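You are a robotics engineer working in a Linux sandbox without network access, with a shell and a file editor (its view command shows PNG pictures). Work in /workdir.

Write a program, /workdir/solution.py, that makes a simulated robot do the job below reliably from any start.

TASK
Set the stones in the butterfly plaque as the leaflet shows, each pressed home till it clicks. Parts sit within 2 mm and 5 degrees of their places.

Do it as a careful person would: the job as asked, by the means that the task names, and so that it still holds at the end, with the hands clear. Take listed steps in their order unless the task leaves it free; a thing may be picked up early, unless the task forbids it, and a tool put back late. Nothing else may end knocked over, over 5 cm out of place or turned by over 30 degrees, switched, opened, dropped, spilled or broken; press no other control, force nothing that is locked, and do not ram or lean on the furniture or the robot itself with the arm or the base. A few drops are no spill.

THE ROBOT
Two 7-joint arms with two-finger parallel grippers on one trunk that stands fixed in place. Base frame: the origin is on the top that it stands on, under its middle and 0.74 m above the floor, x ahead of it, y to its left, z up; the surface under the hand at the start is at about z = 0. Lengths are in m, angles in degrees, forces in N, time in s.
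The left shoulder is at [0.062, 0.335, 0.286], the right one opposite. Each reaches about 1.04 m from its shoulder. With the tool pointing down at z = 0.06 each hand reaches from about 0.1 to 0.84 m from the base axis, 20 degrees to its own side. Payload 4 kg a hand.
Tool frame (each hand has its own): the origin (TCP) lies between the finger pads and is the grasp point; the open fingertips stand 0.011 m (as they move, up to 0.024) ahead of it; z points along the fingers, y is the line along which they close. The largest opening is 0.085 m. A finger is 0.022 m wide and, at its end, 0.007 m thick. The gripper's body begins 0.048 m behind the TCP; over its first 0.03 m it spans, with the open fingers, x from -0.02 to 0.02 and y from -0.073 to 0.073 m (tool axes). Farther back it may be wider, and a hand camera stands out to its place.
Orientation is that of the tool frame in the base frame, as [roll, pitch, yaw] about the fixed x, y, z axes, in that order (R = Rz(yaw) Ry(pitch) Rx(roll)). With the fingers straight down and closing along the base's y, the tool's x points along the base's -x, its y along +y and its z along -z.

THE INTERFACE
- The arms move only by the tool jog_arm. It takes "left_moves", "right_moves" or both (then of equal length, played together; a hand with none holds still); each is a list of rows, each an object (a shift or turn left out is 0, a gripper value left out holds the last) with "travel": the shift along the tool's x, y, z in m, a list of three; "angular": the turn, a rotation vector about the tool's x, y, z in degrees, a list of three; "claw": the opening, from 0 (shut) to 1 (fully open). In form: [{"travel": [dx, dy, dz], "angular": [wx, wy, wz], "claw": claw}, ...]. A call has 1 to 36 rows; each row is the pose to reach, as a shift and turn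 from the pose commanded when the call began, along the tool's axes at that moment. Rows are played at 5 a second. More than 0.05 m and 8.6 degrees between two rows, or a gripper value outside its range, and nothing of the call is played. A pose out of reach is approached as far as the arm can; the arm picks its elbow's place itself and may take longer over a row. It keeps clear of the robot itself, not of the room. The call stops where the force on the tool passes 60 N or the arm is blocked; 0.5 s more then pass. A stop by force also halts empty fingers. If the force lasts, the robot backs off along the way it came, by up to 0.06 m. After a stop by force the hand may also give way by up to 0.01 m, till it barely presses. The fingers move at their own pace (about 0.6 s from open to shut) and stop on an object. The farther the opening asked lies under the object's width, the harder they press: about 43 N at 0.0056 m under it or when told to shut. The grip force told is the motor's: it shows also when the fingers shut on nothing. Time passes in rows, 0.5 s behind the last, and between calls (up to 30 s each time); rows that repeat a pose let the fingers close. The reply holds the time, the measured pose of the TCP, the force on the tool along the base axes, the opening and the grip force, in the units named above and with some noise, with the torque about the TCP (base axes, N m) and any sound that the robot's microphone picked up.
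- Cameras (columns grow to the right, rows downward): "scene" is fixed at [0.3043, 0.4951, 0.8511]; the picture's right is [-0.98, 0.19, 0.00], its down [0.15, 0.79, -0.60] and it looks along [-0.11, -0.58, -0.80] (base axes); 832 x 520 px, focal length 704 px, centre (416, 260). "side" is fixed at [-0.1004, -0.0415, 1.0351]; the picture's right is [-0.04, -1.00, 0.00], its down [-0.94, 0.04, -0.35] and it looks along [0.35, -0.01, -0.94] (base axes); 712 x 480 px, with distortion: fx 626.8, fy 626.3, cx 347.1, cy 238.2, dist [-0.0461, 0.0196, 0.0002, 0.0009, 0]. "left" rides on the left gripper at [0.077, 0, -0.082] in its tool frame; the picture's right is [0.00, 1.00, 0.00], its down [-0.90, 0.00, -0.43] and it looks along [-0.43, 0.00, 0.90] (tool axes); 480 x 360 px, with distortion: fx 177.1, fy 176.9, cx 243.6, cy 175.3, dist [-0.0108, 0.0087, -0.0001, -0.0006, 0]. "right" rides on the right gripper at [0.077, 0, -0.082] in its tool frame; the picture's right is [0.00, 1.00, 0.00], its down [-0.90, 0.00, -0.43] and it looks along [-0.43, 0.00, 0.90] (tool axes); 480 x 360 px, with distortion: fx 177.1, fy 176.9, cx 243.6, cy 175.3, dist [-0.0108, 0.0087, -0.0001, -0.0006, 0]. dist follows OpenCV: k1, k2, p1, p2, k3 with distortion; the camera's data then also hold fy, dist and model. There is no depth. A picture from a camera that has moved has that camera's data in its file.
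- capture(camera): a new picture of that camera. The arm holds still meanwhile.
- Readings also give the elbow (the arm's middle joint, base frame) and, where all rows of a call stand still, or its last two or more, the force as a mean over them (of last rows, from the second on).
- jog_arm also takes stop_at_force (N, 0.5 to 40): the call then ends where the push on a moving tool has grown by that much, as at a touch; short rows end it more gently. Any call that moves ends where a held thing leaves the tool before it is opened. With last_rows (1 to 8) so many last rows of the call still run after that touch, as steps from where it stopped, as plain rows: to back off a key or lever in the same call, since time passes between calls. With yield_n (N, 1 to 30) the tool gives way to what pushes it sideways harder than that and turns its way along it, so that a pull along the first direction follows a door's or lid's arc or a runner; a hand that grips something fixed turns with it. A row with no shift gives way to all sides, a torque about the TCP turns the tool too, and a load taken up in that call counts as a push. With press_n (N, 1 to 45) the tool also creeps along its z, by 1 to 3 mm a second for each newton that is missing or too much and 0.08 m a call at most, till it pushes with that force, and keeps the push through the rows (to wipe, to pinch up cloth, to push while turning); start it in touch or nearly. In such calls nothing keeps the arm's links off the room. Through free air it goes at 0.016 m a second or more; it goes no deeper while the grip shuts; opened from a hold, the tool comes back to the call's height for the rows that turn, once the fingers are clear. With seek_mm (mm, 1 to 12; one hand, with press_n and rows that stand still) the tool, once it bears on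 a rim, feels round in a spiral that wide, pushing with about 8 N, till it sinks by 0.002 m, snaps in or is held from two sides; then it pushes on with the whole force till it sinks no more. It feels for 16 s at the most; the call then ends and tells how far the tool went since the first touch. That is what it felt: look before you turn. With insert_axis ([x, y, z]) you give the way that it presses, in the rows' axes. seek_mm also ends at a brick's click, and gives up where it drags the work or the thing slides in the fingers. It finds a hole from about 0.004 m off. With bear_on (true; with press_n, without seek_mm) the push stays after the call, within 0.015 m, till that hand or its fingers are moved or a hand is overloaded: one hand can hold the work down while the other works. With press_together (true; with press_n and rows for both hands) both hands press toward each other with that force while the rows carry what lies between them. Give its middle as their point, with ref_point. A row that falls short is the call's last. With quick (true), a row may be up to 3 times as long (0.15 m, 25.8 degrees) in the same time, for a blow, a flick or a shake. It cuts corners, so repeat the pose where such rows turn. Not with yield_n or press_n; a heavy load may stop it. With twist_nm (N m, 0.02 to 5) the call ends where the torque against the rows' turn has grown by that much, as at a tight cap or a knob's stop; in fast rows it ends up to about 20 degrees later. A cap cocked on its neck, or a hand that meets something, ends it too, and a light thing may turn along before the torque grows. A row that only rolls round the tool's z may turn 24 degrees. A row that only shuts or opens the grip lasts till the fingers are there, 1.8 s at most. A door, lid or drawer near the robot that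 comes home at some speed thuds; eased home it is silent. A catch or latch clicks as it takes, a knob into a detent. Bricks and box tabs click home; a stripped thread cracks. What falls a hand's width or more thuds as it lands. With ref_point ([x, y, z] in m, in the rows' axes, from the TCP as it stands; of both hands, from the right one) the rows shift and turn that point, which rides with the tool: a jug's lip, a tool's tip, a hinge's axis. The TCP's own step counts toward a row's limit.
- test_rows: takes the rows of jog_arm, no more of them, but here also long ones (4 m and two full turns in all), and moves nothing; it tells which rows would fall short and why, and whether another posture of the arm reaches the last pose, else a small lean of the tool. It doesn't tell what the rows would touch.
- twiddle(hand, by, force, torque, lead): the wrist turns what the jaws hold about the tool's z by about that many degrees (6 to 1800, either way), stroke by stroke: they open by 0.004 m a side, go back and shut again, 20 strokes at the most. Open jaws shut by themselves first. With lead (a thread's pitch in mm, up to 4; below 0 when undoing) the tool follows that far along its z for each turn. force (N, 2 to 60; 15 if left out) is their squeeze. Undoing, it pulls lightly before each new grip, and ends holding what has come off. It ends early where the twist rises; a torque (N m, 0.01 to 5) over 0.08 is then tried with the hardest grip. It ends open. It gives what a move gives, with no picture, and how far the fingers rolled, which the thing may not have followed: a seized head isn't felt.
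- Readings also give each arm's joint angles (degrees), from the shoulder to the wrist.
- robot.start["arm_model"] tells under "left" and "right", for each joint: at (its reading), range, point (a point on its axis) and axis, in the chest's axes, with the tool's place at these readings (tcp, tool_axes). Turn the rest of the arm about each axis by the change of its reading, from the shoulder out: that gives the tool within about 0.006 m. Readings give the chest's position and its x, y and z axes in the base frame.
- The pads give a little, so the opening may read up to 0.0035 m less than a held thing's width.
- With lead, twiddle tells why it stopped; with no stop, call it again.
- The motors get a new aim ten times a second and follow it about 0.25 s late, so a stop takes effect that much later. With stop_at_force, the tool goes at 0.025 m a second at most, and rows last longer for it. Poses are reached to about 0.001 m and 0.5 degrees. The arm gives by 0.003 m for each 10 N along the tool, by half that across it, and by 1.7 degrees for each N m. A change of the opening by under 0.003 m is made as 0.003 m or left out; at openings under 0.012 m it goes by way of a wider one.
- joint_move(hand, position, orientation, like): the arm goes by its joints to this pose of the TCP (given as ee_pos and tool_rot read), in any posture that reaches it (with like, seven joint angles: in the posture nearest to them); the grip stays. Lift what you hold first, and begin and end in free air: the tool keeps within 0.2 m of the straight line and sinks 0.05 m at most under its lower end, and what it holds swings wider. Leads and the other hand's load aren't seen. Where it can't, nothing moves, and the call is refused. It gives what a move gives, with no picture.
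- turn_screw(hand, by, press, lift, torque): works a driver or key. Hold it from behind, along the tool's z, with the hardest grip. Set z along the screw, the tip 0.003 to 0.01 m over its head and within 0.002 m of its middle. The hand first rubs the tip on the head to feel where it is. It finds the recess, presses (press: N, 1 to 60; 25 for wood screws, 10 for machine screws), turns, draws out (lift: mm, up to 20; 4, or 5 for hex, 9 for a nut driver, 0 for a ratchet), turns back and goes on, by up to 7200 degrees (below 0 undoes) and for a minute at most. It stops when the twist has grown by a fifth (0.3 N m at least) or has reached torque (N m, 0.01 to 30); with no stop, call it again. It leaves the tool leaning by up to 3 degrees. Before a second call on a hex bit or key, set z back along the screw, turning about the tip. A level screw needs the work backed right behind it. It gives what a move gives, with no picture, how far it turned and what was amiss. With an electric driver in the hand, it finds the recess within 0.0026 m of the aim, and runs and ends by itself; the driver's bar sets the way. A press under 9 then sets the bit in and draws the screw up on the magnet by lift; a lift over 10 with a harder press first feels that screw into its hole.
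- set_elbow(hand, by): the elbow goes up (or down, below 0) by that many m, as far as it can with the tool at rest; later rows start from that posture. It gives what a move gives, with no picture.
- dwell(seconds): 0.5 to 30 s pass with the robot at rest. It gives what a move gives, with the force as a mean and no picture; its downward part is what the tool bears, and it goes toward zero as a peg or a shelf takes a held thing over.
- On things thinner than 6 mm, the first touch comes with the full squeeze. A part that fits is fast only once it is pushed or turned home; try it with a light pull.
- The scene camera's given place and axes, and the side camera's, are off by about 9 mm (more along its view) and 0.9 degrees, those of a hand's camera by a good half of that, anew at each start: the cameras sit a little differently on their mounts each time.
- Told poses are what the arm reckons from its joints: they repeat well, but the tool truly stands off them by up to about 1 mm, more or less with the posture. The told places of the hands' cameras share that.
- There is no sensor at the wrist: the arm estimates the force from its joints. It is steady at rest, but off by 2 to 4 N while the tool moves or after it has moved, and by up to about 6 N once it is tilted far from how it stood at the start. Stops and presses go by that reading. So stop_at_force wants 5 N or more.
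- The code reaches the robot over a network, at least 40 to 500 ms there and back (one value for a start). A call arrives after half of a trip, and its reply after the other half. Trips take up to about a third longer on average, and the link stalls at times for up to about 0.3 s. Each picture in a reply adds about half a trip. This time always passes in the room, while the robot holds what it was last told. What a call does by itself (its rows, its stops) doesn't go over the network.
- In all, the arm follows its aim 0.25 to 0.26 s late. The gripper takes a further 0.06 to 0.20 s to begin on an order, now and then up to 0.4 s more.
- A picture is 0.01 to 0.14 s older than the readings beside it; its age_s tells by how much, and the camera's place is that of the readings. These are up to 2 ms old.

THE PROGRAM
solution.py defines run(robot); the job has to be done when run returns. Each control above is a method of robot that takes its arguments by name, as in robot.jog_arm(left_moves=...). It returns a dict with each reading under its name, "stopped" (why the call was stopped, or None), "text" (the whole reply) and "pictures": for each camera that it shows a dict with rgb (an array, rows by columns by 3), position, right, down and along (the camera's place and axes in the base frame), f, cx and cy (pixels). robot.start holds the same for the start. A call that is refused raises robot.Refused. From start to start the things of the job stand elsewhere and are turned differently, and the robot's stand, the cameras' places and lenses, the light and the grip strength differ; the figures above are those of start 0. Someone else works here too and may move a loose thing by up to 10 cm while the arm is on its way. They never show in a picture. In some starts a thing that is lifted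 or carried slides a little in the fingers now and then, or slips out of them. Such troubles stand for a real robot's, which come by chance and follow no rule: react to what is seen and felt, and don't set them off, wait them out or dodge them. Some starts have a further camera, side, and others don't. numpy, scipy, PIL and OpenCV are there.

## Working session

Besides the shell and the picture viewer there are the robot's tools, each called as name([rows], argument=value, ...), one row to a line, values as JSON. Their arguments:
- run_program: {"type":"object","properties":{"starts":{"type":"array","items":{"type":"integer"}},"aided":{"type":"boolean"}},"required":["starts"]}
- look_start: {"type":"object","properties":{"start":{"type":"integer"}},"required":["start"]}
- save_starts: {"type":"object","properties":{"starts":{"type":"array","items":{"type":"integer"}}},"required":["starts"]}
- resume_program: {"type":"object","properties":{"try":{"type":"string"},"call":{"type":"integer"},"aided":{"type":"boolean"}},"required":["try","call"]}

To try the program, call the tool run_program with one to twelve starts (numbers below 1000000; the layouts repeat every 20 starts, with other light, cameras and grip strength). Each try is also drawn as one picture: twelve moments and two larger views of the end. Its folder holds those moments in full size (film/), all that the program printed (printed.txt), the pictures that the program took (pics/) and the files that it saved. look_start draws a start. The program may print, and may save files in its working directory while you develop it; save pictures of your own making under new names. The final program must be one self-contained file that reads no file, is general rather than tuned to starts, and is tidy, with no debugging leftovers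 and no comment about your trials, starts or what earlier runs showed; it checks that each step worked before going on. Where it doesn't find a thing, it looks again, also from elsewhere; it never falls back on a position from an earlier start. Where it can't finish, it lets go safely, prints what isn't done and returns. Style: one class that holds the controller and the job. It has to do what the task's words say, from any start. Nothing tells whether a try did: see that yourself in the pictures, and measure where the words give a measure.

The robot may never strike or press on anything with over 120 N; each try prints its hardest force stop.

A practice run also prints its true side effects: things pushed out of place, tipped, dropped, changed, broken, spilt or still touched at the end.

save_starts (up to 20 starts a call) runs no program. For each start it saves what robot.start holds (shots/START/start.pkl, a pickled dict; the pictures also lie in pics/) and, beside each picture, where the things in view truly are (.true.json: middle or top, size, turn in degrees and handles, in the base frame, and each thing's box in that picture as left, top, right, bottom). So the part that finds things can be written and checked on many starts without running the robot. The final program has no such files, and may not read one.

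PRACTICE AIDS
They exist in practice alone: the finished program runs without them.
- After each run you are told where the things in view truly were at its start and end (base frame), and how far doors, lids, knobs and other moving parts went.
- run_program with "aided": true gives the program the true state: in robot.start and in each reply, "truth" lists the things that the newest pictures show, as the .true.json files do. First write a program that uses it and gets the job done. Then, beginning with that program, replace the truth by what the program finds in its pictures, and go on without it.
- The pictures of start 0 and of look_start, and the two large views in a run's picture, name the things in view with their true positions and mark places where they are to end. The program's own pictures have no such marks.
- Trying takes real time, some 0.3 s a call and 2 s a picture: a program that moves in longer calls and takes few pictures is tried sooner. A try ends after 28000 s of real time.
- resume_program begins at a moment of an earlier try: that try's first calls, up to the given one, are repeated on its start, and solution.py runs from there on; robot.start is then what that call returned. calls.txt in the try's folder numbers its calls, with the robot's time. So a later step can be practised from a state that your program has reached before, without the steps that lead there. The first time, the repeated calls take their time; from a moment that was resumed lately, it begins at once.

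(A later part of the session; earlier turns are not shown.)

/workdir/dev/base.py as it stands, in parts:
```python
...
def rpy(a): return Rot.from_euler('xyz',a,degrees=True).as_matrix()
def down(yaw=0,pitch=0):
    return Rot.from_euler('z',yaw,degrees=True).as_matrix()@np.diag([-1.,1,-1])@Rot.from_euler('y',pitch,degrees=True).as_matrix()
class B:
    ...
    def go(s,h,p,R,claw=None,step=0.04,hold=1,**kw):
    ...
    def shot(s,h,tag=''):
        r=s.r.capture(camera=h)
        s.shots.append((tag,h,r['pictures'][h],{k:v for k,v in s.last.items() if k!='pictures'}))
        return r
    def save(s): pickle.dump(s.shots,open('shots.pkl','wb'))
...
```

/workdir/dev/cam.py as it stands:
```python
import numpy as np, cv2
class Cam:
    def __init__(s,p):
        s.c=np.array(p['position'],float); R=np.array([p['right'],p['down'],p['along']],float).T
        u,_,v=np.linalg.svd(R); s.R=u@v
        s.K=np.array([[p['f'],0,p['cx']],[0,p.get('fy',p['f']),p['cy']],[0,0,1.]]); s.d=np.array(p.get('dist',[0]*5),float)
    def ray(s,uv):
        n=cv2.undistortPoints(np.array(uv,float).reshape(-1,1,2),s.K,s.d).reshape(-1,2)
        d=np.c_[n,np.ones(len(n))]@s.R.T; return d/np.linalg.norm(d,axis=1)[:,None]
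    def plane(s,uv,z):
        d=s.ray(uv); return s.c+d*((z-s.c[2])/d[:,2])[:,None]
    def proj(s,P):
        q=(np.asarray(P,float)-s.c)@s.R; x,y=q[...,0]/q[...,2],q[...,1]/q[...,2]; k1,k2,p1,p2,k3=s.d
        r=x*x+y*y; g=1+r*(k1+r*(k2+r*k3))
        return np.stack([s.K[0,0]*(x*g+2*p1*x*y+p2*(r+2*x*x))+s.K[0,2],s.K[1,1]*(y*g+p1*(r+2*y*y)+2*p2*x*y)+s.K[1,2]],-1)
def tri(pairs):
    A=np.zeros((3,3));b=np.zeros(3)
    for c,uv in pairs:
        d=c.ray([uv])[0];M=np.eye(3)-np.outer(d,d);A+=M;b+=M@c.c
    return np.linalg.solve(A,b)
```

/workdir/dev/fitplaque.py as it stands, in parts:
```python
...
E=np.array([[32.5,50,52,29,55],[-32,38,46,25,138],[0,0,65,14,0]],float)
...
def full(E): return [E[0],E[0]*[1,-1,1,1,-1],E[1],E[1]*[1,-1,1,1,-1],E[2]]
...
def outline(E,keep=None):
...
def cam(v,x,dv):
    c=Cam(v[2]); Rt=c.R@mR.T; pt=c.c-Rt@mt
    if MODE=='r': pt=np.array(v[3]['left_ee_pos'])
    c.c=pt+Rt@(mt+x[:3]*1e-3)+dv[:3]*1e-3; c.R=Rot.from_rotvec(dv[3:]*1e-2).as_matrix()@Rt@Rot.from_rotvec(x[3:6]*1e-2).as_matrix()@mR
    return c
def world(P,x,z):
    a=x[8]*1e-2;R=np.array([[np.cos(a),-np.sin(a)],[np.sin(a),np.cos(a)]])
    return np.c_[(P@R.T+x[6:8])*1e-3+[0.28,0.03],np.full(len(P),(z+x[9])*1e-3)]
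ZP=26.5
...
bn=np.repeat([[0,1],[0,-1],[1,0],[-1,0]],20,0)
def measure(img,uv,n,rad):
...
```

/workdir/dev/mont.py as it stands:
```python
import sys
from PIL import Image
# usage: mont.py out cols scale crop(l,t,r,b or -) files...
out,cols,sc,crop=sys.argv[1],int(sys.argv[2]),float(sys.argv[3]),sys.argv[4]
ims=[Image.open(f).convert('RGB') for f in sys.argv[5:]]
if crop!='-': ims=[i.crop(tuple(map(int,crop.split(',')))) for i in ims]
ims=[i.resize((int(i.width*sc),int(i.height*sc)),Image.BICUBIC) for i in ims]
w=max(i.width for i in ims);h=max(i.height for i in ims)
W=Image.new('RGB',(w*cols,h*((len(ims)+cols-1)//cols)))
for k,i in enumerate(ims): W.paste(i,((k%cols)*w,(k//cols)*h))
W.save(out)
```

```bash
cd /workdir
cat > dev/fit2.py <<'E'
import sys; sys.path.insert(0,'dev')
from fitplaque import *
def gn(f,z,n=4,c=1.0):
    for i in range(n):
        r=f(z); J=np.stack([(f(z+e*1e-3)-r)/1e-3 for e in np.eye(len(z))],1)
        w=1/(1+(r/c)**2); w[f.nd:]=1
        z=z-np.linalg.solve((J.T*w)@J,(J.T*w)@r)
    return z,np.sqrt(np.diag(np.linalg.inv((J.T*w)@J)))
x=np.array([-4.33,-0.06,1.74,-0.82,0.01,0.11,0.7,0.5,0,1,0]); D=np.zeros((len(V),6)); B=np.array([0,0,0,24.,0])
def normals(c,W,W2,W3):
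    uv=c.proj(W); n=(c.proj(W2)-uv)@[[0,1],[-1,0]]; n/=np.linalg.norm(n,axis=1)[:,None]
    return uv,n*np.sign(((c.proj(W3)-uv)*n).sum(1))[:,None]
def blk(P,B):
    a=B[2]*1e-2;R=np.array([[np.cos(a),-np.sin(a)],[np.sin(a),np.cos(a)]])
    return np.c_[(P@R.T+B[:2])*1e-3+[.28,.03],np.full(len(P),B[3]*1e-3)]
for it,rad in enumerate([5,4,3,2,2]):
    P,N,keep=outline(E); obs=[]
    for v,d in zip(V,D):
        c=cam(v,x,d); im=v[2]['rgb'].astype(float)
        uv,n=normals(c,world(P,x,ZP),world(P+N@[[0,1],[-1,0]]*.1,x,ZP),world(P+N*.1,x,ZP))
        m,ok=measure(im[...,1],uv,n,rad)
        uv,n2=normals(c,blk(bl,B),blk(bl+bn@[[0,1],[-1,0]]*.1,B),blk(bl+bn*.1,B))
        m2,ok2=measure(im[...,0]-im[...,1],uv,n2,rad); ok2&=((c.c-blk(bl,B))[:,:2]*bn).sum(1)<0
        obs.append((m,n,ok,m2,n2,ok2))
    def res(z):
        x=z[:11];Ez=z[11:26].reshape(3,5);B=z[26:31];D=z[31:].reshape(-1,6); r=[]
        P,_,_=outline(Ez,keep); W=world(P,x,ZP)
        for v,d,(m,n,ok,m2,n2,ok2) in zip(V,D,obs):
            c=cam(v,x,d)
            r.append((((c.proj(W)-m)*n).sum(1)+x[10])[ok]/0.3)
            r.append((((c.proj(blk(bl,B))-m2)*n2).sum(1)+B[4])[ok2]/0.3)
        res.nd=sum(map(len,r)); res.parts=list(r)
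        r+= [x[:6]/5,[x[9]/5,x[10]/.3],(D/[.4,.4,.4,.1,.1,.1]).ravel(),((Ez-E)*0.05).ravel(),[Ez[2,1]*100,Ez[2,4]*100,(Ez[0,0]-32)*50,Ez[2,0]*10]]
        return np.concatenate(r)
    z,sd=gn(res,np.r_[x,E.ravel(),B,D.ravel()])
    x=z[:11];E=z[11:26].reshape(3,5);B=z[26:31];D=z[31:].reshape(-1,6)
print(x.round(2),sd[:11].round(2));print(B.round(2));print(E.round(2));print(D.round(2)); res(z); print([round(np.median(abs(r))*.3,2) for r in res.parts])
P,_,_=outline(E); print(P.min(0),P.max(0))
pickle.dump((x,E,D),open('dev/plq.pkl','wb'))
E
python3 dev/fit2.py c; python3 dev/fit2.py r | head -3
```

```text
nominal [ 0.077  0.    -0.082] [-25.46   0.    90.  ]
[-4.86  0.15  3.01 -0.77  0.11  0.34  0.51  0.58 -0.32  0.32  0.08] [0.12 0.15 0.78 0.03 0.05 0.19 0.11 0.11 0.19 0.78 0.04]
[-0.57  0.61 -0.33 23.84  0.16]
[[ 32.    50.2   51.77  28.98  54.85]
 [-32.41  38.11  45.83  25.07 137.81]
 [ -0.    -0.    65.24  14.75   0.  ]]
[[ 0.1   0.11 -0.01  0.12  0.02  0.01]
 [ 0.   -0.14  0.09  0.18  0.04  0.02]
 [ 0.05 -0.1  -0.03  0.04  0.02  0.05]
 [-0.09  0.07  0.01  0.12 -0.03 -0.08]
 [ 0.29  0.14  0.12  0.06  0.04 -0.03]
 [ 0.24  0.13 -0.03  0.11 -0.01 -0.05]
 [-0.02  0.37 -0.14 -0.01  0.01 -0.02]
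 [-0.31  0.08  0.04  0.16 -0.02 -0.02]
 [ 0.06  0.14 -0.02  0.08  0.    0.04]
 [ 0.05 -0.16 -0.12  0.22  0.09  0.1 ]
 [ 0.22 -0.08 -0.06  0.07  0.16  0.01]
 [-0.31 -0.1   0.3   0.07  0.01 -0.07]
 [ 0.03 -0.02  0.1   0.11 -0.04  0.07]
 [ 0.13 -0.18  0.08  0.1  -0.    0.02]
 [-0.3   0.11 -0.1   0.02 -0.16 -0.05]
 [-0.04  0.   -0.08  0.23  0.01 -0.02]
 [-0.16 -0.21 -0.1   0.16 -0.03  0.05]
 [ 0.06 -0.16 -0.05  0.04  0.1  -0.03]]
[np.float64(0.09), np.float64(0.09), np.float64(0.12), np.float64(0.13), np.float64(0.11), np.float64(0.18), np.float64(0.13), np.float64(0.16), np.float64(0.07), np.float64(0.21), np.float64(0.11), np.float64(0.16), np.float64(0.15), np.float64(0.13), np.float64(0.22), np.float64(0.08), np.float64(0.12), np.float64(0.09), np.float64(0.14), np.float64(0.09), np.float64(0.12), np.float64(0.07), np.float64(0.14), np.float64(0.1), np.float64(0.12), np.float64(0.34), np.float64(0.13), np.float64(0.16), np.float64(0.13), np.float64(0.12), np.float64(0.09), np.float64(0.12), np.float64(0.17), np.float64(0.14), np.float64(0.11), np.float64(0.1)]
[-70.31124842 -95.69560587] [70.07301425 95.69560587]
nominal [ 0.077  0.    -0.082] [-25.46   0.    90.  ]
[-4.97  0.09  4.14 -0.77  0.1   0.3   1.17 -0.19 -0.28 -0.73  0.08] [0.12 0.15 0.78 0.03 0.05 0.19 0.11 0.11 0.19 0.78 0.04]
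[ 0.08 -0.17 -0.29 22.79  0.17]
```

```bash
cd /workdir; cat > dev/fit3.py <<'E'
import sys; sys.path.insert(0,'dev')
from fitplaque import *
from scipy.optimize import minimize
x,E,D=pickle.load(open('dev/plq.pkl','rb'))
u,v=np.meshgrid(np.arange(1400),np.arange(1050))
P=np.c_[(525-v.ravel())/7,(700-u.ravel())/7]
acc=0;w=0
for vv,d in zip(V,D):
    c=cam(vv,x,d); uv=c.proj(world(P,x,28.5)).reshape(1050,1400,2).astype(np.float32)
    m=((uv[...,1]<200)&(uv[...,1]>2)&(uv[...,0]>2)&(uv[...,0]<477))[...,None]
    acc=acc+cv2.remap(vv[2]['rgb'],uv[...,0],uv[...,1],cv2.INTER_CUBIC)*m*1.;w=w+m
im=(acc/w).astype(np.uint8)
B={'o1':(12,0,13.6,9.6),'o2':(-36,0,13.6,9.6),'k':(51,0,8.6,8.6),'t':(28,42,13.6,13.6),'q':(-23,37,9.6,0),'p':(52,76,8.6,8.6),'w':(-53,57,8.6,8.6)}
def ring(a,b):
    t=np.linspace(0,2*np.pi,64,endpoint=False); c,s=np.cos(t),np.sin(t)
    if b==0: m=np.maximum(abs(c),abs(s)); return np.c_[c,s]/m[:,None]*a
    return np.c_[a*c,b*s]
G=[gaussian_filter(np.log(vv[2]['rgb'][...,1]+10.),2.5)-gaussian_filter(np.log(vv[2]['rgb'][...,1]+10.),0.7) for vv in V]
cams=[cam(vv,x,d) for vv,d in zip(V,D)]
for k,(cx,cy,a,b) in B.items():
  for s in ((1,-1) if cy else (1,)):
    def f(z):
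        W=world(ring(a+z[3],b+z[3] if b else 0)+z[:2],x,z[2]); r=0
        for c,g in zip(cams,G):
            uv=c.proj(W)
            if uv[:,1].max()<200 and uv[:,1].min()>3: r+=np.tanh(map_coordinates(g,[uv[:,1],uv[:,0]],order=3,prefilter=False)*5).mean()
        return -r
    z0=np.array([cx,cy*s,28.5,0]); o=minimize(f,z0,method='Nelder-Mead',options=dict(initial_simplex=np.vstack([z0,z0+np.eye(4)]),xatol=.01))
    print(k,o.x.round(2),round(o.fun,1))
    pts=ring(a,b)+o.x[:2]; cv2.polylines(im,[np.round(np.c_[700-pts[:,1]*7,525-pts[:,0]*7]*16).astype(np.int32)],True,(0,0,255),1,cv2.LINE_AA,4)
cv2.imwrite('pics/a.png',im[...,::-1])
E
python3 dev/fit3.py
```

```text
nominal [ 0.077  0.    -0.082] [-25.46   0.    90.  ]
o1 [ 8.48  0.92 28.91  0.41] -12.1
o2 [-37.48   0.91  28.8    0.34] -6.2
k [48.45  0.98 28.82  0.49] -9.6
t [25.48 42.86 28.94  0.41] -7.2
t [ 25.48 -40.99  29.06   0.4 ] -9.5
q [-24.65  36.96  28.44   0.38] -9.1
q [-24.53 -34.97  28.96   0.34] -10.2
p [49.2  76.94 27.95  0.43] -6.2
p [ 49.52 -74.96  29.08   0.41] -8.1
w [-54.54  56.94  28.54   0.44] -5.2
w [-54.48 -55.05  28.24   0.45] -5.2
```

View /workdir/pics/a.png

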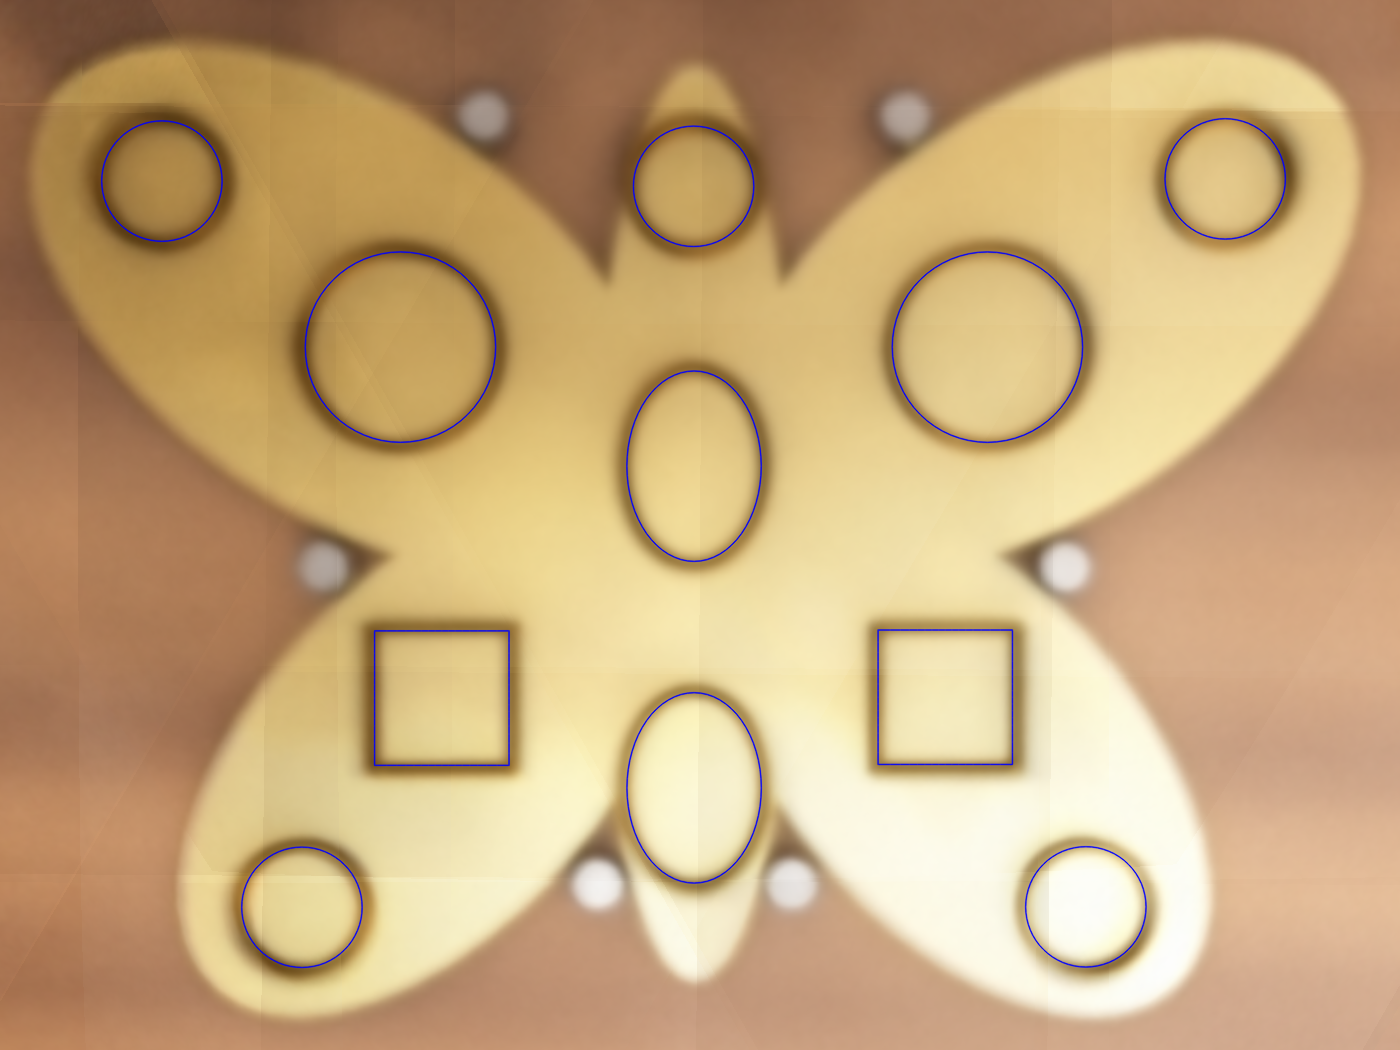

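```bash
cd /workdir; python3 dev/fit2.py c >/dev/null; python3 dev/fit3.py
```

```text
nominal [ 0.077  0.    -0.082] [-25.46   0.    90.  ]
o1 [ 9.1   0.19 28.54  0.44] -12.3
o2 [-36.59   0.25  27.66   0.3 ] -7.8
k [49.2   0.27 28.37  0.52] -9.7
t [26.15 42.31 28.45  0.46] -7.3
t [ 26.17 -41.81  28.67   0.45] -9.6
q [-24.13  36.28  28.13   0.4 ] -9.1
q [-24.   -35.8   28.69   0.37] -10.3
p [50.05 76.55 27.5   0.5 ] -6.2
p [ 50.15 -76.    27.84   0.34] -8.8
w [-54.08  56.43  28.02   0.48] -5.2
w [-53.98 -55.91  28.12   0.45] -5.3
```

```bash
cd /workdir
cat > dev/e4.py <<'E'
def run(robot):
    b=B(robot); h='left'
    def extra(): return [l for l in b.last['text'].split('\n') if not l.startswith(('left','right','chest','clock'))]
    def log(t): print(t,b.last[h+'_ee_pos'],b.last[h+'_ft_force'],b.last[h+'_opening'],b.last[h+'_gripper_force'],str(b.last['stopped'])[:20],[e[:90] for e in extra() if 'stopped' not in e])
    b.go(h,[0.33,0.2,0.2],down(90))
    O=np.array([0.2811,0.03,0])
    def one(xy,yaw,w,tgt,tyaw,off,mode):
        print('=====',xy,off,mode)
        b.go(h,[*xy,0.09],down(yaw),claw=(w+0.012)/0.085)
        b.go(h,[*xy,0.06],down(yaw)); b.shot(h,'pre')
        b.go(h,[*xy,0.010+0.0055+0.024],down(yaw))
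        b.last=robot.jog_arm(left_moves=[dict(claw=0)]); log('grip')
        b.go(h,[*xy,0.09],down(yaw)); b.shot(h,'held')
        T=O+np.array([tgt[0]+off[0],tgt[1]+off[1],0])*1e-3
        b.go(h,T+[0,0,0.09],down(tyaw))
        b.go(h,T+[0,0,0.0335+0.0295],down(tyaw));b.go(h,T+[0,0,0.0335+0.0295],down(tyaw)); b.shot(h,'over')
        rows=[dict(travel=[0,0,0.001*(i+1)]) for i in range(14)]
        b.last=robot.jog_arm(left_moves=rows,stop_at_force=5); log('touch')
        for k in range(11 if mode=='hold' else 3):
            b.last=robot.jog_arm(left_moves=[dict(travel=[0,0,0.001]),dict(travel=[0,0,0.002]),dict(travel=[0,0,0.002])]); log('push')
            if 'click' in b.last['text'] or b.last[h+'_ft_force'][2]>45: break
        b.shot(h,'in')
        b.last=robot.jog_arm(left_moves=[dict(travel=[0,0,-0.002*(k+1)])]*2); log('ease')
        b.last=robot.jog_arm(left_moves=[dict(claw=(w+0.007)/0.085)]); log('open')
        b.go(h,T+[0,0,0.08],down(tyaw)); b.shot(h,'after')
        if mode!='hold':
            b.go(h,T+[0,0,0.075],down(tyaw),claw=0,hold=3)
            b.last=robot.jog_arm(left_moves=rows,stop_at_force=5); log('touch')
            for k in range(11):
                b.last=robot.jog_arm(left_moves=[dict(travel=[0,0,0.001]),dict(travel=[0,0,0.002]),dict(travel=[0,0,0.002])]); log('push')
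                if 'click' in b.last['text'] or b.last[h+'_ft_force'][2]>45: break
            b.go(h,T+[0,0,0.1],down(tyaw)); b.shot(h,'after')
    one((0.326,0.209),90,0.016,(50,76),90,(0,0),'hold')
    one((0.284,0.22),90,0.016,(-54,56),90,(1.2,0),'hold')
    one((0.279,0.272),90,0.026,(26,42),90,(0,0),'tip')
    one((0.343,0.249),120,0.018,(-24,36),90,(0,0),'hold')
    one((0.335,-0.137),90,0.016,(50,-76),90,(0,2.0),'hold')
    one((0.229,-0.17),90,0.016,(-54,-56),90,(3,0),'tip')
    b.save()
E
cat dev/base.py dev/e4.py > solution.py
```

```text
(no output)
```

run_program(starts=[11], aided=true)

```text
start 11: the program ran to its end; ended at 204 s after 176 calls; force stops 1, the hardest at 60 N; side effects: none; picture: runs/007_start11/film.png
truly, at the start (base frame, m): black round stone middle [0.233, 0.297, 0.018], turned 89.0 degrees; orange oval stone middle [0.219, 0.214, 0.018], turned 23.0 degrees; orange oval stone middle [0.347, -0.217, 0.018], turned -37.0 degrees; teal round stone middle [0.279, 0.272, 0.018], turned -85.0 degrees; pink round stone middle [0.326, 0.209, 0.018], turned -63.0 degrees; purple square stone middle [0.343, 0.249, 0.018], turned 30.0 degrees; white round stone middle [0.284, 0.22, 0.018], turned -85.0 degrees; teal round stone middle [0.286, -0.131, 0.018], turned -177.0 degrees; pink round stone middle [0.335, -0.137, 0.018], turned -77.0 degrees; purple square stone middle [0.237, -0.241, 0.011], turned 17.0 degrees; white round stone middle [0.229, -0.17, 0.018], turned 23.0 degrees; butterfly plaque leaflet middle [0.543, 0.046, 0.133], turned -85.0 degrees; stone board middle [0.275, -0.169, 0.005], turned -89.0 degrees; stone board middle [0.281, 0.246, 0.005], turned -85.0 degrees; butterfly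 plaque middle [0.281, 0.03, 0.027], turned -90.0 degrees; setting block middle [0.28, 0.03, 0.015], turned -90.0 degrees
truly, at the end (base frame, m): black round stone middle [0.233, 0.297, 0.018], turned 89.0 degrees; orange oval stone middle [0.219, 0.214, 0.018], turned 23.0 degrees; orange oval stone middle [0.347, -0.217, 0.018], turned -37.0 degrees; teal round stone middle [0.306, 0.073, 0.034], turned -83.0 degrees; pink round stone middle [0.32, 0.238, 0.018], turned -71.0 degrees; purple square stone middle [0.344, 0.249, 0.018], turned 30.0 degrees; white round stone middle [0.226, 0.085, 0.035], turned -88.0 degrees; teal round stone middle [0.286, -0.131, 0.018], turned -177.0 degrees; pink round stone middle [0.332, -0.045, 0.035], turned -89.0 degrees; purple square stone middle [0.237, -0.241, 0.011], turned 17.0 degrees; white round stone middle [0.227, -0.026, 0.035], turned 24.0 degrees; butterfly plaque middle [0.28, 0.03, 0.027], turned -89.0 degrees; setting block middle [0.28, 0.03, 0.015], turned -90.0 degrees; stone board middle [0.275, -0.169, 0.005], turned -89.0 degrees; stone board middle [0.281, 0.246, 0.005], turned -85.0 degrees; butterfly plaque leaflet middle [0.543, 0.046, 0.133], turned -85.0 degrees
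.9] open 0.0159 46.5 clock 173.2 pics []
left go [ 0.2301 -0.026   0.063 ] err [ 0.1 -0.1  0.4] [-0.1 -0.1  0. ] stop None F [-1.0, -2.5, -0.7] open 0.0159 46.8 clock 174.2 pics []
touch [0.23, -0.026, 0.0592] [-0.1, -1.2, 0.5] 0.0159 46.9 stopped in row 7 (le ['stops so far: 1, the hardest at 60 N']
push [0.23, -0.0261, 0.0592] [-0.6, -0.2, 4.9] 0.0159 47.2 None ['stops so far: 1, the hardest at 60 N']
push [0.2299, -0.0261, 0.0592] [-1.1, 1.0, 9.5] 0.0159 46.9 None ['stops so far: 1, the hardest at 60 N']
push [0.2299, -0.0261, 0.0592] [-1.6, 2.1, 14.1] 0.0159 46.6 None ['stops so far: 1, the hardest at 60 N']
ease [0.23, -0.0261, 0.0592] [-0.5, -0.8, 0.3] 0.0159 46.8 None ['stops so far: 1, the hardest at 60 N']
open [0.23, -0.0261, 0.0591] [-0.3, -1.0, -0.3] 0.0232 0.0 None ['stops so far: 1, the hardest at 60 N']
left go [ 0.2301 -0.026   0.08  ] err [-0.   0.3 -0.1] [-0.1 -0.   0. ] stop None F [-0.8, -0.4, -0.6] open 0.0232 0.1 clock 184.1 pics []
left go [ 0.2301 -0.026   0.075 ] err [-0.  -0.1  0. ] [-0. -0.  0.] stop None F [-1.0, -2.2, 0.8] open 0.0 34.4 clock 185.8 pics []
touch [0.23, -0.0263, 0.0683] [-1.7, -1.6, 1.3] 0.0 34.7 stopped in row 11 (l ['stops so far: 1, the hardest at 60 N']
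push [0.23, -0.0263, 0.0682] [-2.1, -0.5, 5.1] 0.0 34.2 None ['stops so far: 1, the hardest at 60 N']
push [0.2301, -0.0263, 0.0681] [-2.6, 0.4, 9.9] 0.0 35.1 None ['stops so far: 1, the hardest at 60 N']
push [0.2301, -0.0263, 0.068] [-3.3, 1.6, 14.5] 0.0 34.7 None ['stops so far: 1, the hardest at 60 N']
push [0.2302, -0.0263, 0.0678] [-3.5, 2.6, 19.1] 0.0 35.5 None ['stops so far: 1, the hardest at 60 N']
push [0.2302, -0.0264, 0.0678] [-3.9, 3.3, 21.6] 0.0 34.9 None ['stops so far: 1, the hardest at 60 N']
push [0.2305, -0.0265, 0.0677] [-3.3, 3.6, 25.5] 0.0 33.9 None ['stops so far: 1, the hardest at 60 N']
push [0.2305, -0.0265, 0.0676] [-3.7, 4.7, 30.1] 0.0 34.6 None ['stops so far: 1, the hardest at 60 N']
push [0.2306, -0.0266, 0.0675] [-4.3, 5.8, 34.6] 0.0 35.0 None ['stops so far: 1, the hardest at 60 N']
push [0.2307, -0.0267, 0.0674] [-4.6, 6.9, 39.4] 0.0 34.5 None ['stops so far: 1, the hardest at 60 N']
push [0.2307, -0.0269, 0.0673] [-5.3, 7.7, 43.9] 0.0 34.0 None ['stops so far: 1, the hardest at 60 N']
push [0.2309, -0.0274, 0.0672] [-5.1, 8.8, 48.7] 0.0 34.5 None ['stops so far: 1, the hardest at 60 N']
left go [ 0.2301 -0.026   0.1   ] err [ -0.9   1.3 -20.7] [ 0.3  0.1 -0.1] stop None F [-1.1, -1.4, 0.4] open 0.0 34.7 clock 203.6 pics []
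```

```bash
cd /workdir; grep -v "left go" runs/007_start11/printed.txt | sed 's/"truth.*//; s/.truth.*//' | cut -c1-170
```

```text
===== (0.326, 0.209) (0, 0) hold
grip [0.3264, 0.2082, 0.0398] [-1.3, -0.3, -0.1] 0.0 37.4 None []
touch [0.3319, 0.1064, 0.0545] [-1.9, 0.1, 1.8] 0.0 37.3 stopped in row 12 (l []
push [0.3319, 0.1064, 0.0545] [-2.4, 0.8, 6.4] 0.0 36.8 None []
push [0.3319, 0.1064, 0.0544] [-3.1, 1.7, 11.6] 0.0 36.6 None []
push [0.3319, 0.1064, 0.0544] [-4.4, 2.5, 16.9] 0.0 37.1 None []
push [0.3319, 0.1064, 0.0544] [-5.0, 3.1, 22.0] 0.0 36.6 None []
push [0.3319, 0.1064, 0.0544] [-5.8, 4.0, 27.4] 0.0 36.6 None []
push [0.3319, 0.1063, 0.0544] [-6.3, 4.8, 32.2] 0.0 36.8 None []
push [0.3319, 0.1063, 0.0544] [-7.2, 5.3, 37.7] 0.0 37.4 None []
push [0.3319, 0.1063, 0.0544] [-8.2, 6.0, 42.8] 0.0 36.7 None []
push [0.3319, 0.1063, 0.0543] [-9.1, 6.7, 47.9] 0.0 36.7 None []
ease [0.331, 0.1069, 0.0546] [-1.4, -0.4, 0.1] 0.0 36.9 None []
open [0.3315, 0.1065, 0.0546] [-1.3, -1.7, -0.4] 0.0228 0.1 None []
===== (0.284, 0.22) (1.2, 0) hold
grip [0.2838, 0.2203, 0.0394] [-2.2, -1.4, 0.3] 0.0159 46.5 None []
touch [0.2281, 0.0863, 0.0567] [-0.7, -2.1, 1.5] 0.0159 46.7 stopped in row 9 (le []
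push [0.2282, 0.0861, 0.0566] [-2.7, -0.5, 7.5] 0.0159 46.7 None []
push [0.2281, 0.0861, 0.0565] [-2.0, -0.5, 12.9] 0.0159 46.9 None []
push [0.2281, 0.086, 0.0564] [-3.8, 1.1, 19.3] 0.0159 46.8 None []
push [0.228, 0.086, 0.0563] [-2.8, 1.1, 24.6] 0.0159 46.7 None []
push [0.2277, 0.0862, 0.0552] [-4.9, 1.5, 28.4] 0.0159 46.6 None ['heard: snap']
push [0.2277, 0.0862, 0.0551] [-7.4, 1.0, 31.7] 0.0159 47.0 None []
push [0.2277, 0.0862, 0.0551] [-7.7, 2.0, 37.8] 0.0159 47.2 None []
push [0.2277, 0.0862, 0.0549] [-8.2, 2.3, 43.5] 0.0159 46.7 None []
push [0.2277, 0.0862, 0.0549] [-8.6, 3.3, 50.0] 0.0159 46.4 None []
ease [0.2282, 0.0865, 0.0563] [-2.7, -0.2, 1.0] 0.0156 46.6 None ['heard: pop']
open [0.2282, 0.0865, 0.0563] [-2.4, -0.6, 1.0] 0.0236 0.1 None []
===== (0.279, 0.272) (0, 0) tip
grip [0.2794, 0.2715, 0.0397] [0.6, -1.8, 1.1] 0.0256 47.0 None []
touch [0.3078, 0.0719, 0.0572] [-1.1, -0.6, 2.0] 0.0256 47.2 stopped in row 9 (le []
push [0.3079, 0.0716, 0.0571] [-1.4, -0.2, 6.8] 0.0256 46.6 None []
push [0.3079, 0.0715, 0.057] [-1.2, -0.1, 11.3] 0.0256 46.6 None []
push [0.3078, 0.0714, 0.0569] [-1.7, 0.7, 16.7] 0.0256 46.5 None []
ease [0.3073, 0.072, 0.0572] [-1.7, -0.4, 2.2] 0.0256 46.6 None []
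open [0.3073, 0.0719, 0.0571] [-1.9, -0.6, 1.6] 0.0332 0.1 None []
touch [0.3073, 0.0714, 0.0669] [-1.6, -1.3, 2.0] 0.0 35.9 stopped in row 11 (l []
push [0.3073, 0.0713, 0.0668] [-1.7, -1.6, 6.2] 0.0 37.0 None []
push [0.3074, 0.0711, 0.0667] [-1.0, 0.2, 10.7] 0.0 36.4 None []
push [0.3077, 0.071, 0.0666] [-2.4, 0.2, 15.8] 0.0 37.1 None []
push [0.3075, 0.0713, 0.0654] [-2.5, 0.7, 19.0] 0.0 36.7 None ['heard: snap']
push [0.3075, 0.0712, 0.0654] [-1.3, 2.7, 23.9] 0.0 36.6 None []
push [0.3075, 0.0712, 0.0653] [-2.0, 3.6, 29.2] 0.0 36.5 None []
push [0.3075, 0.0712, 0.0653] [-3.5, 3.5, 34.2] 0.0 37.6 None []
push [0.3075, 0.0711, 0.0653] [-4.2, 4.2, 39.4] 0.0 37.0 None []
push [0.3075, 0.0711, 0.0652] [-4.3, 4.8, 42.1] 0.0 37.0 None []
push [0.3075, 0.0711, 0.0652] [-4.9, 5.4, 47.2] 0.0 36.9 None []
===== (0.343, 0.249) (0, 0) hold
grip [0.3426, 0.2473, 0.0466] [-3.1, -1.3, 12.2] 0.0156 46.6 stopped in row 1 (le ['stops so far: 1, the hardest at 60 N']
touch [0.2579, 0.0656, 0.0546] [-1.4, -1.2, 0.6] 0.0 36.5 stopped in row 10 (l ['stops so far: 1, the hardest at 60 N']
push [0.2579, 0.0656, 0.0545] [-0.8, -1.6, 5.4] 0.0 36.4 None ['stops so far: 1, the hardest at 60 N']
push [0.2579, 0.0656, 0.0545] [-1.1, -0.6, 11.1] 0.0 36.8 None ['stops so far: 1, the hardest at 60 N']
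push [0.2578, 0.0656, 0.0545] [-1.6, 0.4, 16.7] 0.0 36.7 None ['stops so far: 1, the hardest at 60 N']
push [0.2578, 0.0656, 0.0545] [-1.9, 1.1, 22.2] 0.0 37.2 None ['stops so far: 1, the hardest at 60 N']
push [0.2578, 0.0656, 0.0545] [-2.5, 2.1, 27.8] 0.0 36.6 None ['stops so far: 1, the hardest at 60 N']
push [0.2578, 0.0656, 0.0544] [-2.9, 3.1, 33.5] 0.0 37.1 None ['stops so far: 1, the hardest at 60 N']
push [0.2578, 0.0655, 0.0544] [-3.5, 3.9, 39.1] 0.0 36.8 None ['stops so far: 1, the hardest at 60 N']
push [0.2578, 0.0656, 0.0544] [-4.9, 3.7, 44.3] 0.0 37.3 None ['stops so far: 1, the hardest at 60 N']
push [0.2578, 0.0655, 0.0544] [-5.3, 4.6, 49.8] 0.0 37.2 None ['stops so far: 1, the hardest at 60 N']
ease [0.2572, 0.0663, 0.0546] [-1.1, -0.1, 1.4] 0.0 37.1 None ['stops so far: 1, the hardest at 60 N']
open [0.2572, 0.0662, 0.0545] [-1.3, -1.9, 0.8] 0.0248 0.1 None ['stops so far: 1, the hardest at 60 N']
===== (0.335, -0.137) (0, 2.0) hold
grip [0.3348, -0.1363, 0.0394] [-1.9, -1.9, 1.6] 0.0156 46.3 None ['stops so far: 1, the hardest at 60 N']
touch [0.331, -0.0439, 0.06] [-1.4, -0.6, 0.5] 0.0156 46.8 stopped in row 7 (le ['stops so far: 1, the hardest at 60 N']
push [0.3311, -0.044, 0.06] [-2.0, 0.3, 4.6] 0.0156 47.0 None ['stops so far: 1, the hardest at 60 N']
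push [0.3311, -0.0441, 0.06] [-2.7, 1.3, 8.3] 0.0156 47.2 None ['stops so far: 1, the hardest at 60 N']
push [0.3312, -0.0441, 0.0599] [-3.1, 2.3, 12.5] 0.0156 47.1 None ['stops so far: 1, the hardest at 60 N']
push [0.3312, -0.0442, 0.0599] [-3.9, 2.9, 16.8] 0.0156 46.2 None ['stops so far: 1, the hardest at 60 N']
push [0.3317, -0.0463, 0.056] [-2.6, -4.0, 11.0] 0.0156 46.5 None ['stops so far: 1, the hardest at 60 N']
push [0.3317, -0.0462, 0.0559] [-2.8, -0.5, 15.5] 0.0156 47.5 None ['stops so far: 1, the hardest at 60 N']
push [0.3317, -0.0462, 0.0559] [-3.7, 0.6, 20.7] 0.0156 46.1 None ['stops so far: 1, the hardest at 60 N']
push [0.3318, -0.0462, 0.0559] [-4.6, 1.9, 25.2] 0.0156 47.2 None ['stops so far: 1, the hardest at 60 N']
push [0.3318, -0.0462, 0.0558] [-5.5, 3.1, 29.1] 0.0156 47.0 None ['stops so far: 1, the hardest at 60 N']
push [0.3319, -0.0462, 0.0556] [-6.0, 3.7, 32.0] 0.0156 46.3 None ['stops so far: 1, the hardest at 60 N']
push [0.332, -0.0461, 0.055] [-6.4, 4.4, 33.2] 0.0156 46.9 None ['stops so far: 1, the hardest at 60 N']
ease [0.3309, -0.0435, 0.0601] [-2.5, -1.1, -0.3] 0.0156 46.4 None ['stops so far: 1, the hardest at 60 N']
open [0.3309, -0.0436, 0.0602] [-2.3, -1.1, -0.4] 0.0236 0.1 None ['stops so far: 1, the hardest at 60 N']
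===== (0.229, -0.17) (3, 0) tip
grip [0.2289, -0.1699, 0.0389] [-1.8, -1.2, 0.6] 0.0159 46.5 None ['stops so far: 1, the hardest at 60 N']
touch [0.23, -0.026, 0.0592] [-0.1, -1.2, 0.5] 0.0159 46.9 stopped in row 7 (le ['stops so far: 1, the hardest at 60 N']
push [0.23, -0.0261, 0.0592] [-0.6, -0.2, 4.9] 0.0159 47.2 None ['stops so far: 1, the hardest at 60 N']
push [0.2299, -0.0261, 0.0592] [-1.1, 1.0, 9.5] 0.0159 46.9 None ['stops so far: 1, the hardest at 60 N']
push [0.2299, -0.0261, 0.0592] [-1.6, 2.1, 14.1] 0.0159 46.6 None ['stops so far: 1, the hardest at 60 N']
ease [0.23, -0.0261, 0.0592] [-0.5, -0.8, 0.3] 0.0159 46.8 None ['stops so far: 1, the hardest at 60 N']
open [0.23, -0.0261, 0.0591] [-0.3, -1.0, -0.3] 0.0232 0.0 None ['stops so far: 1, the hardest at 60 N']
touch [0.23, -0.0263, 0.0683] [-1.7, -1.6, 1.3] 0.0 34.7 stopped in row 11 (l ['stops so far: 1, the hardest at 60 N']
push [0.23, -0.0263, 0.0682] [-2.1, -0.5, 5.1] 0.0 34.2 None ['stops so far: 1, the hardest at 60 N']
push [0.2301, -0.0263, 0.0681] [-2.6, 0.4, 9.9] 0.0 35.1 None ['stops so far: 1, the hardest at 60 N']
push [0.2301, -0.0263, 0.068] [-3.3, 1.6, 14.5] 0.0 34.7 None ['stops so far: 1, the hardest at 60 N']
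push [0.2302, -0.0263, 0.0678] [-3.5, 2.6, 19.1] 0.0 35.5 None ['stops so far: 1, the hardest at 60 N']
push [0.2302, -0.0264, 0.0678] [-3.9, 3.3, 21.6] 0.0 34.9 None ['stops so far: 1, the hardest at 60 N']
push [0.2305, -0.0265, 0.0677] [-3.3, 3.6, 25.5] 0.0 33.9 None ['stops so far: 1, the hardest at 60 N']
push [0.2305, -0.0265, 0.0676] [-3.7, 4.7, 30.1] 0.0 34.6 None ['stops so far: 1, the hardest at 60 N']
push [0.2306, -0.0266, 0.0675] [-4.3, 5.8, 34.6] 0.0 35.0 None ['stops so far: 1, the hardest at 60 N']
push [0.2307, -0.0267, 0.0674] [-4.6, 6.9, 39.4] 0.0 34.5 None ['stops so far: 1, the hardest at 60 N']
push [0.2307, -0.0269, 0.0673] [-5.3, 7.7, 43.9] 0.0 34.0 None ['stops so far: 1, the hardest at 60 N']
push [0.2309, -0.0274, 0.0672] [-5.1, 8.8, 48.7] 0.0 34.5 None ['stops so far: 1, the hardest at 60 N']
```

```bash
cd /workdir
ls runs/007_start11/pics/*left.png | wc -l; python3 dev/mont.py pics/a.png 4 2 140,120,340,300 $(ls runs/007_start11/pics/*left.png | sed -n '2p;7,11p;13,14p;18p;24,25p;29p')
```

```text
33
```

View /workdir/pics/a.png

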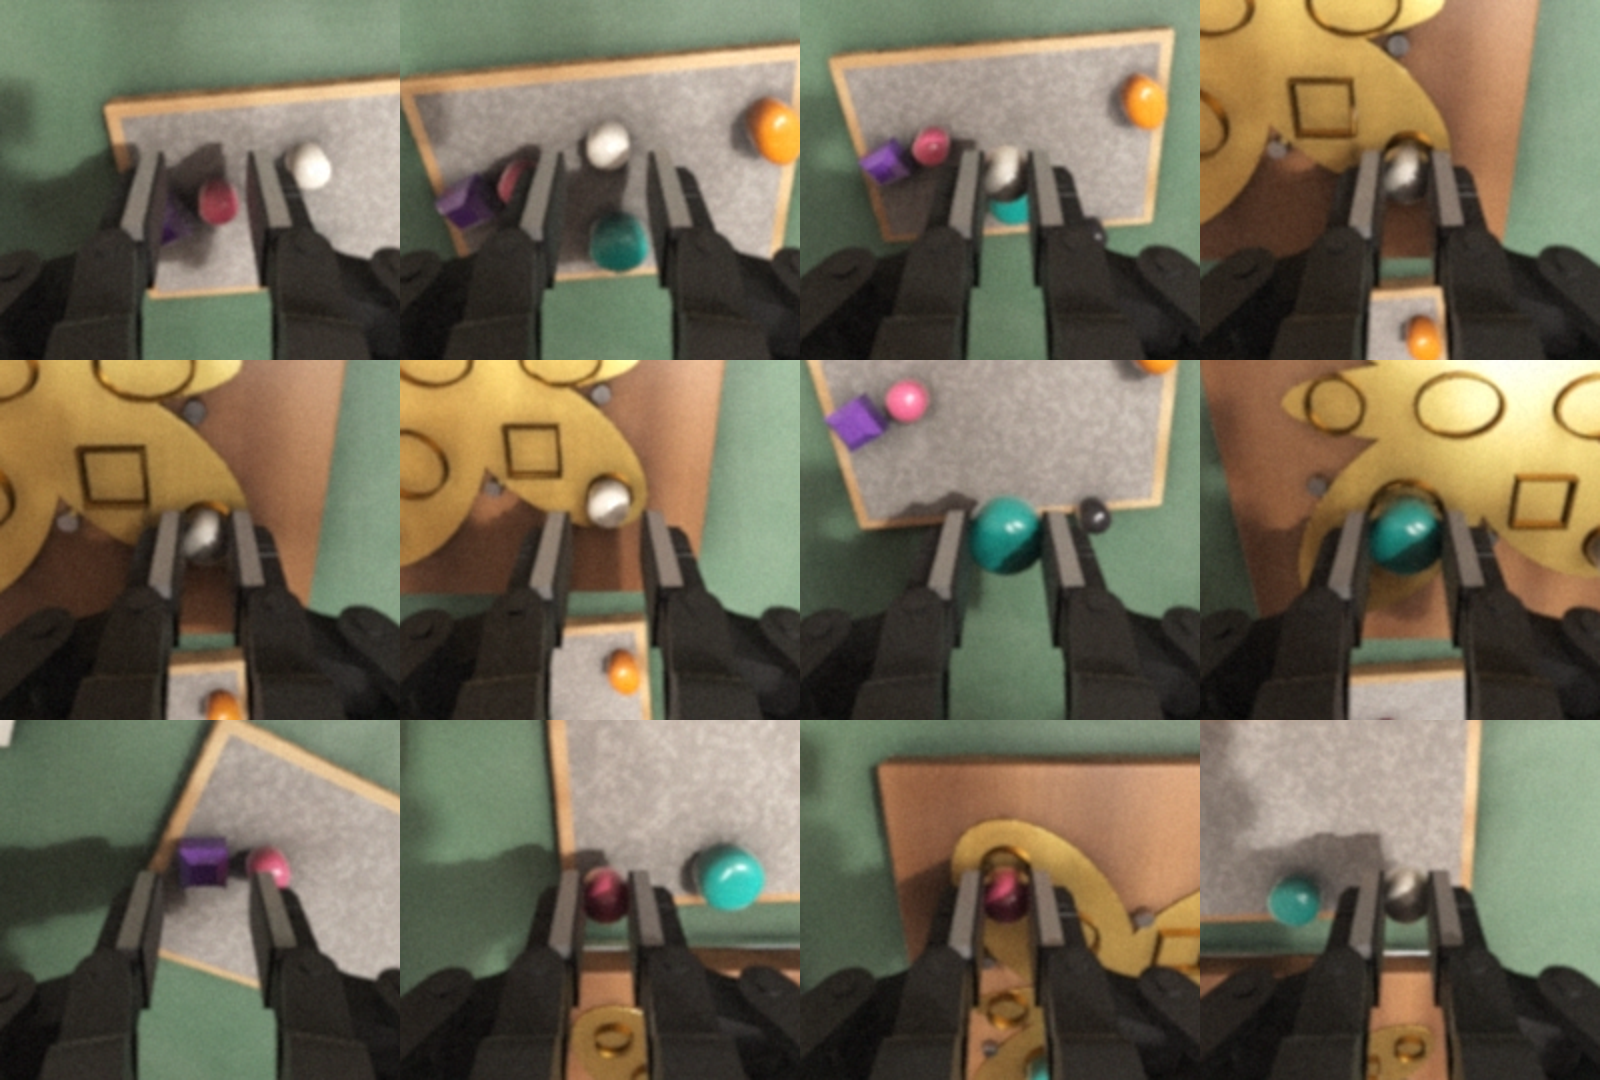

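```bash
cd /workdir
python3 - <<'E'
import sys,pickle; sys.path.insert(0,'dev')
from cam import *
from base import rpy
out=[]
for s,h in((6,'right'),(5,'left')):
    st=pickle.load(open(f'shots/{s}/start.pkl','rb')); c=Cam(st['pictures']['scene']); p=np.array(st[h+'_ee_pos']);R=rpy(st[h+'_tool_rot'])
    print(R.T@(c.c-p))
    u,v=np.meshgrid(np.arange(720),np.arange(900))
    P=np.stack([(u-360)/3000,0*u,(v-800)/3000],-1)@R.T+p
    uv=c.proj(P).astype(np.float32); im=cv2.remap((255*(st['pictures']['scene']['rgb']/255)**.6).astype(np.uint8),uv[...,0],uv[...,1],cv2.INTER_CUBIC)
    for k in range(0,720,60): im[::4,k]=(0,0,255) if k!=360 else (255,0,0)
    for k in range(20,900,60): im[k,::4]=(0,0,255) if k!=800 else (255,0,0)
    out.append(im)
cv2.imwrite('pics/a.png',np.hstack(out)[...,::-1])
E
```

```text
[ 0.08896414 -0.4377454  -0.3583    ]
[ 0.10661349  0.40320023 -0.50309132]
```

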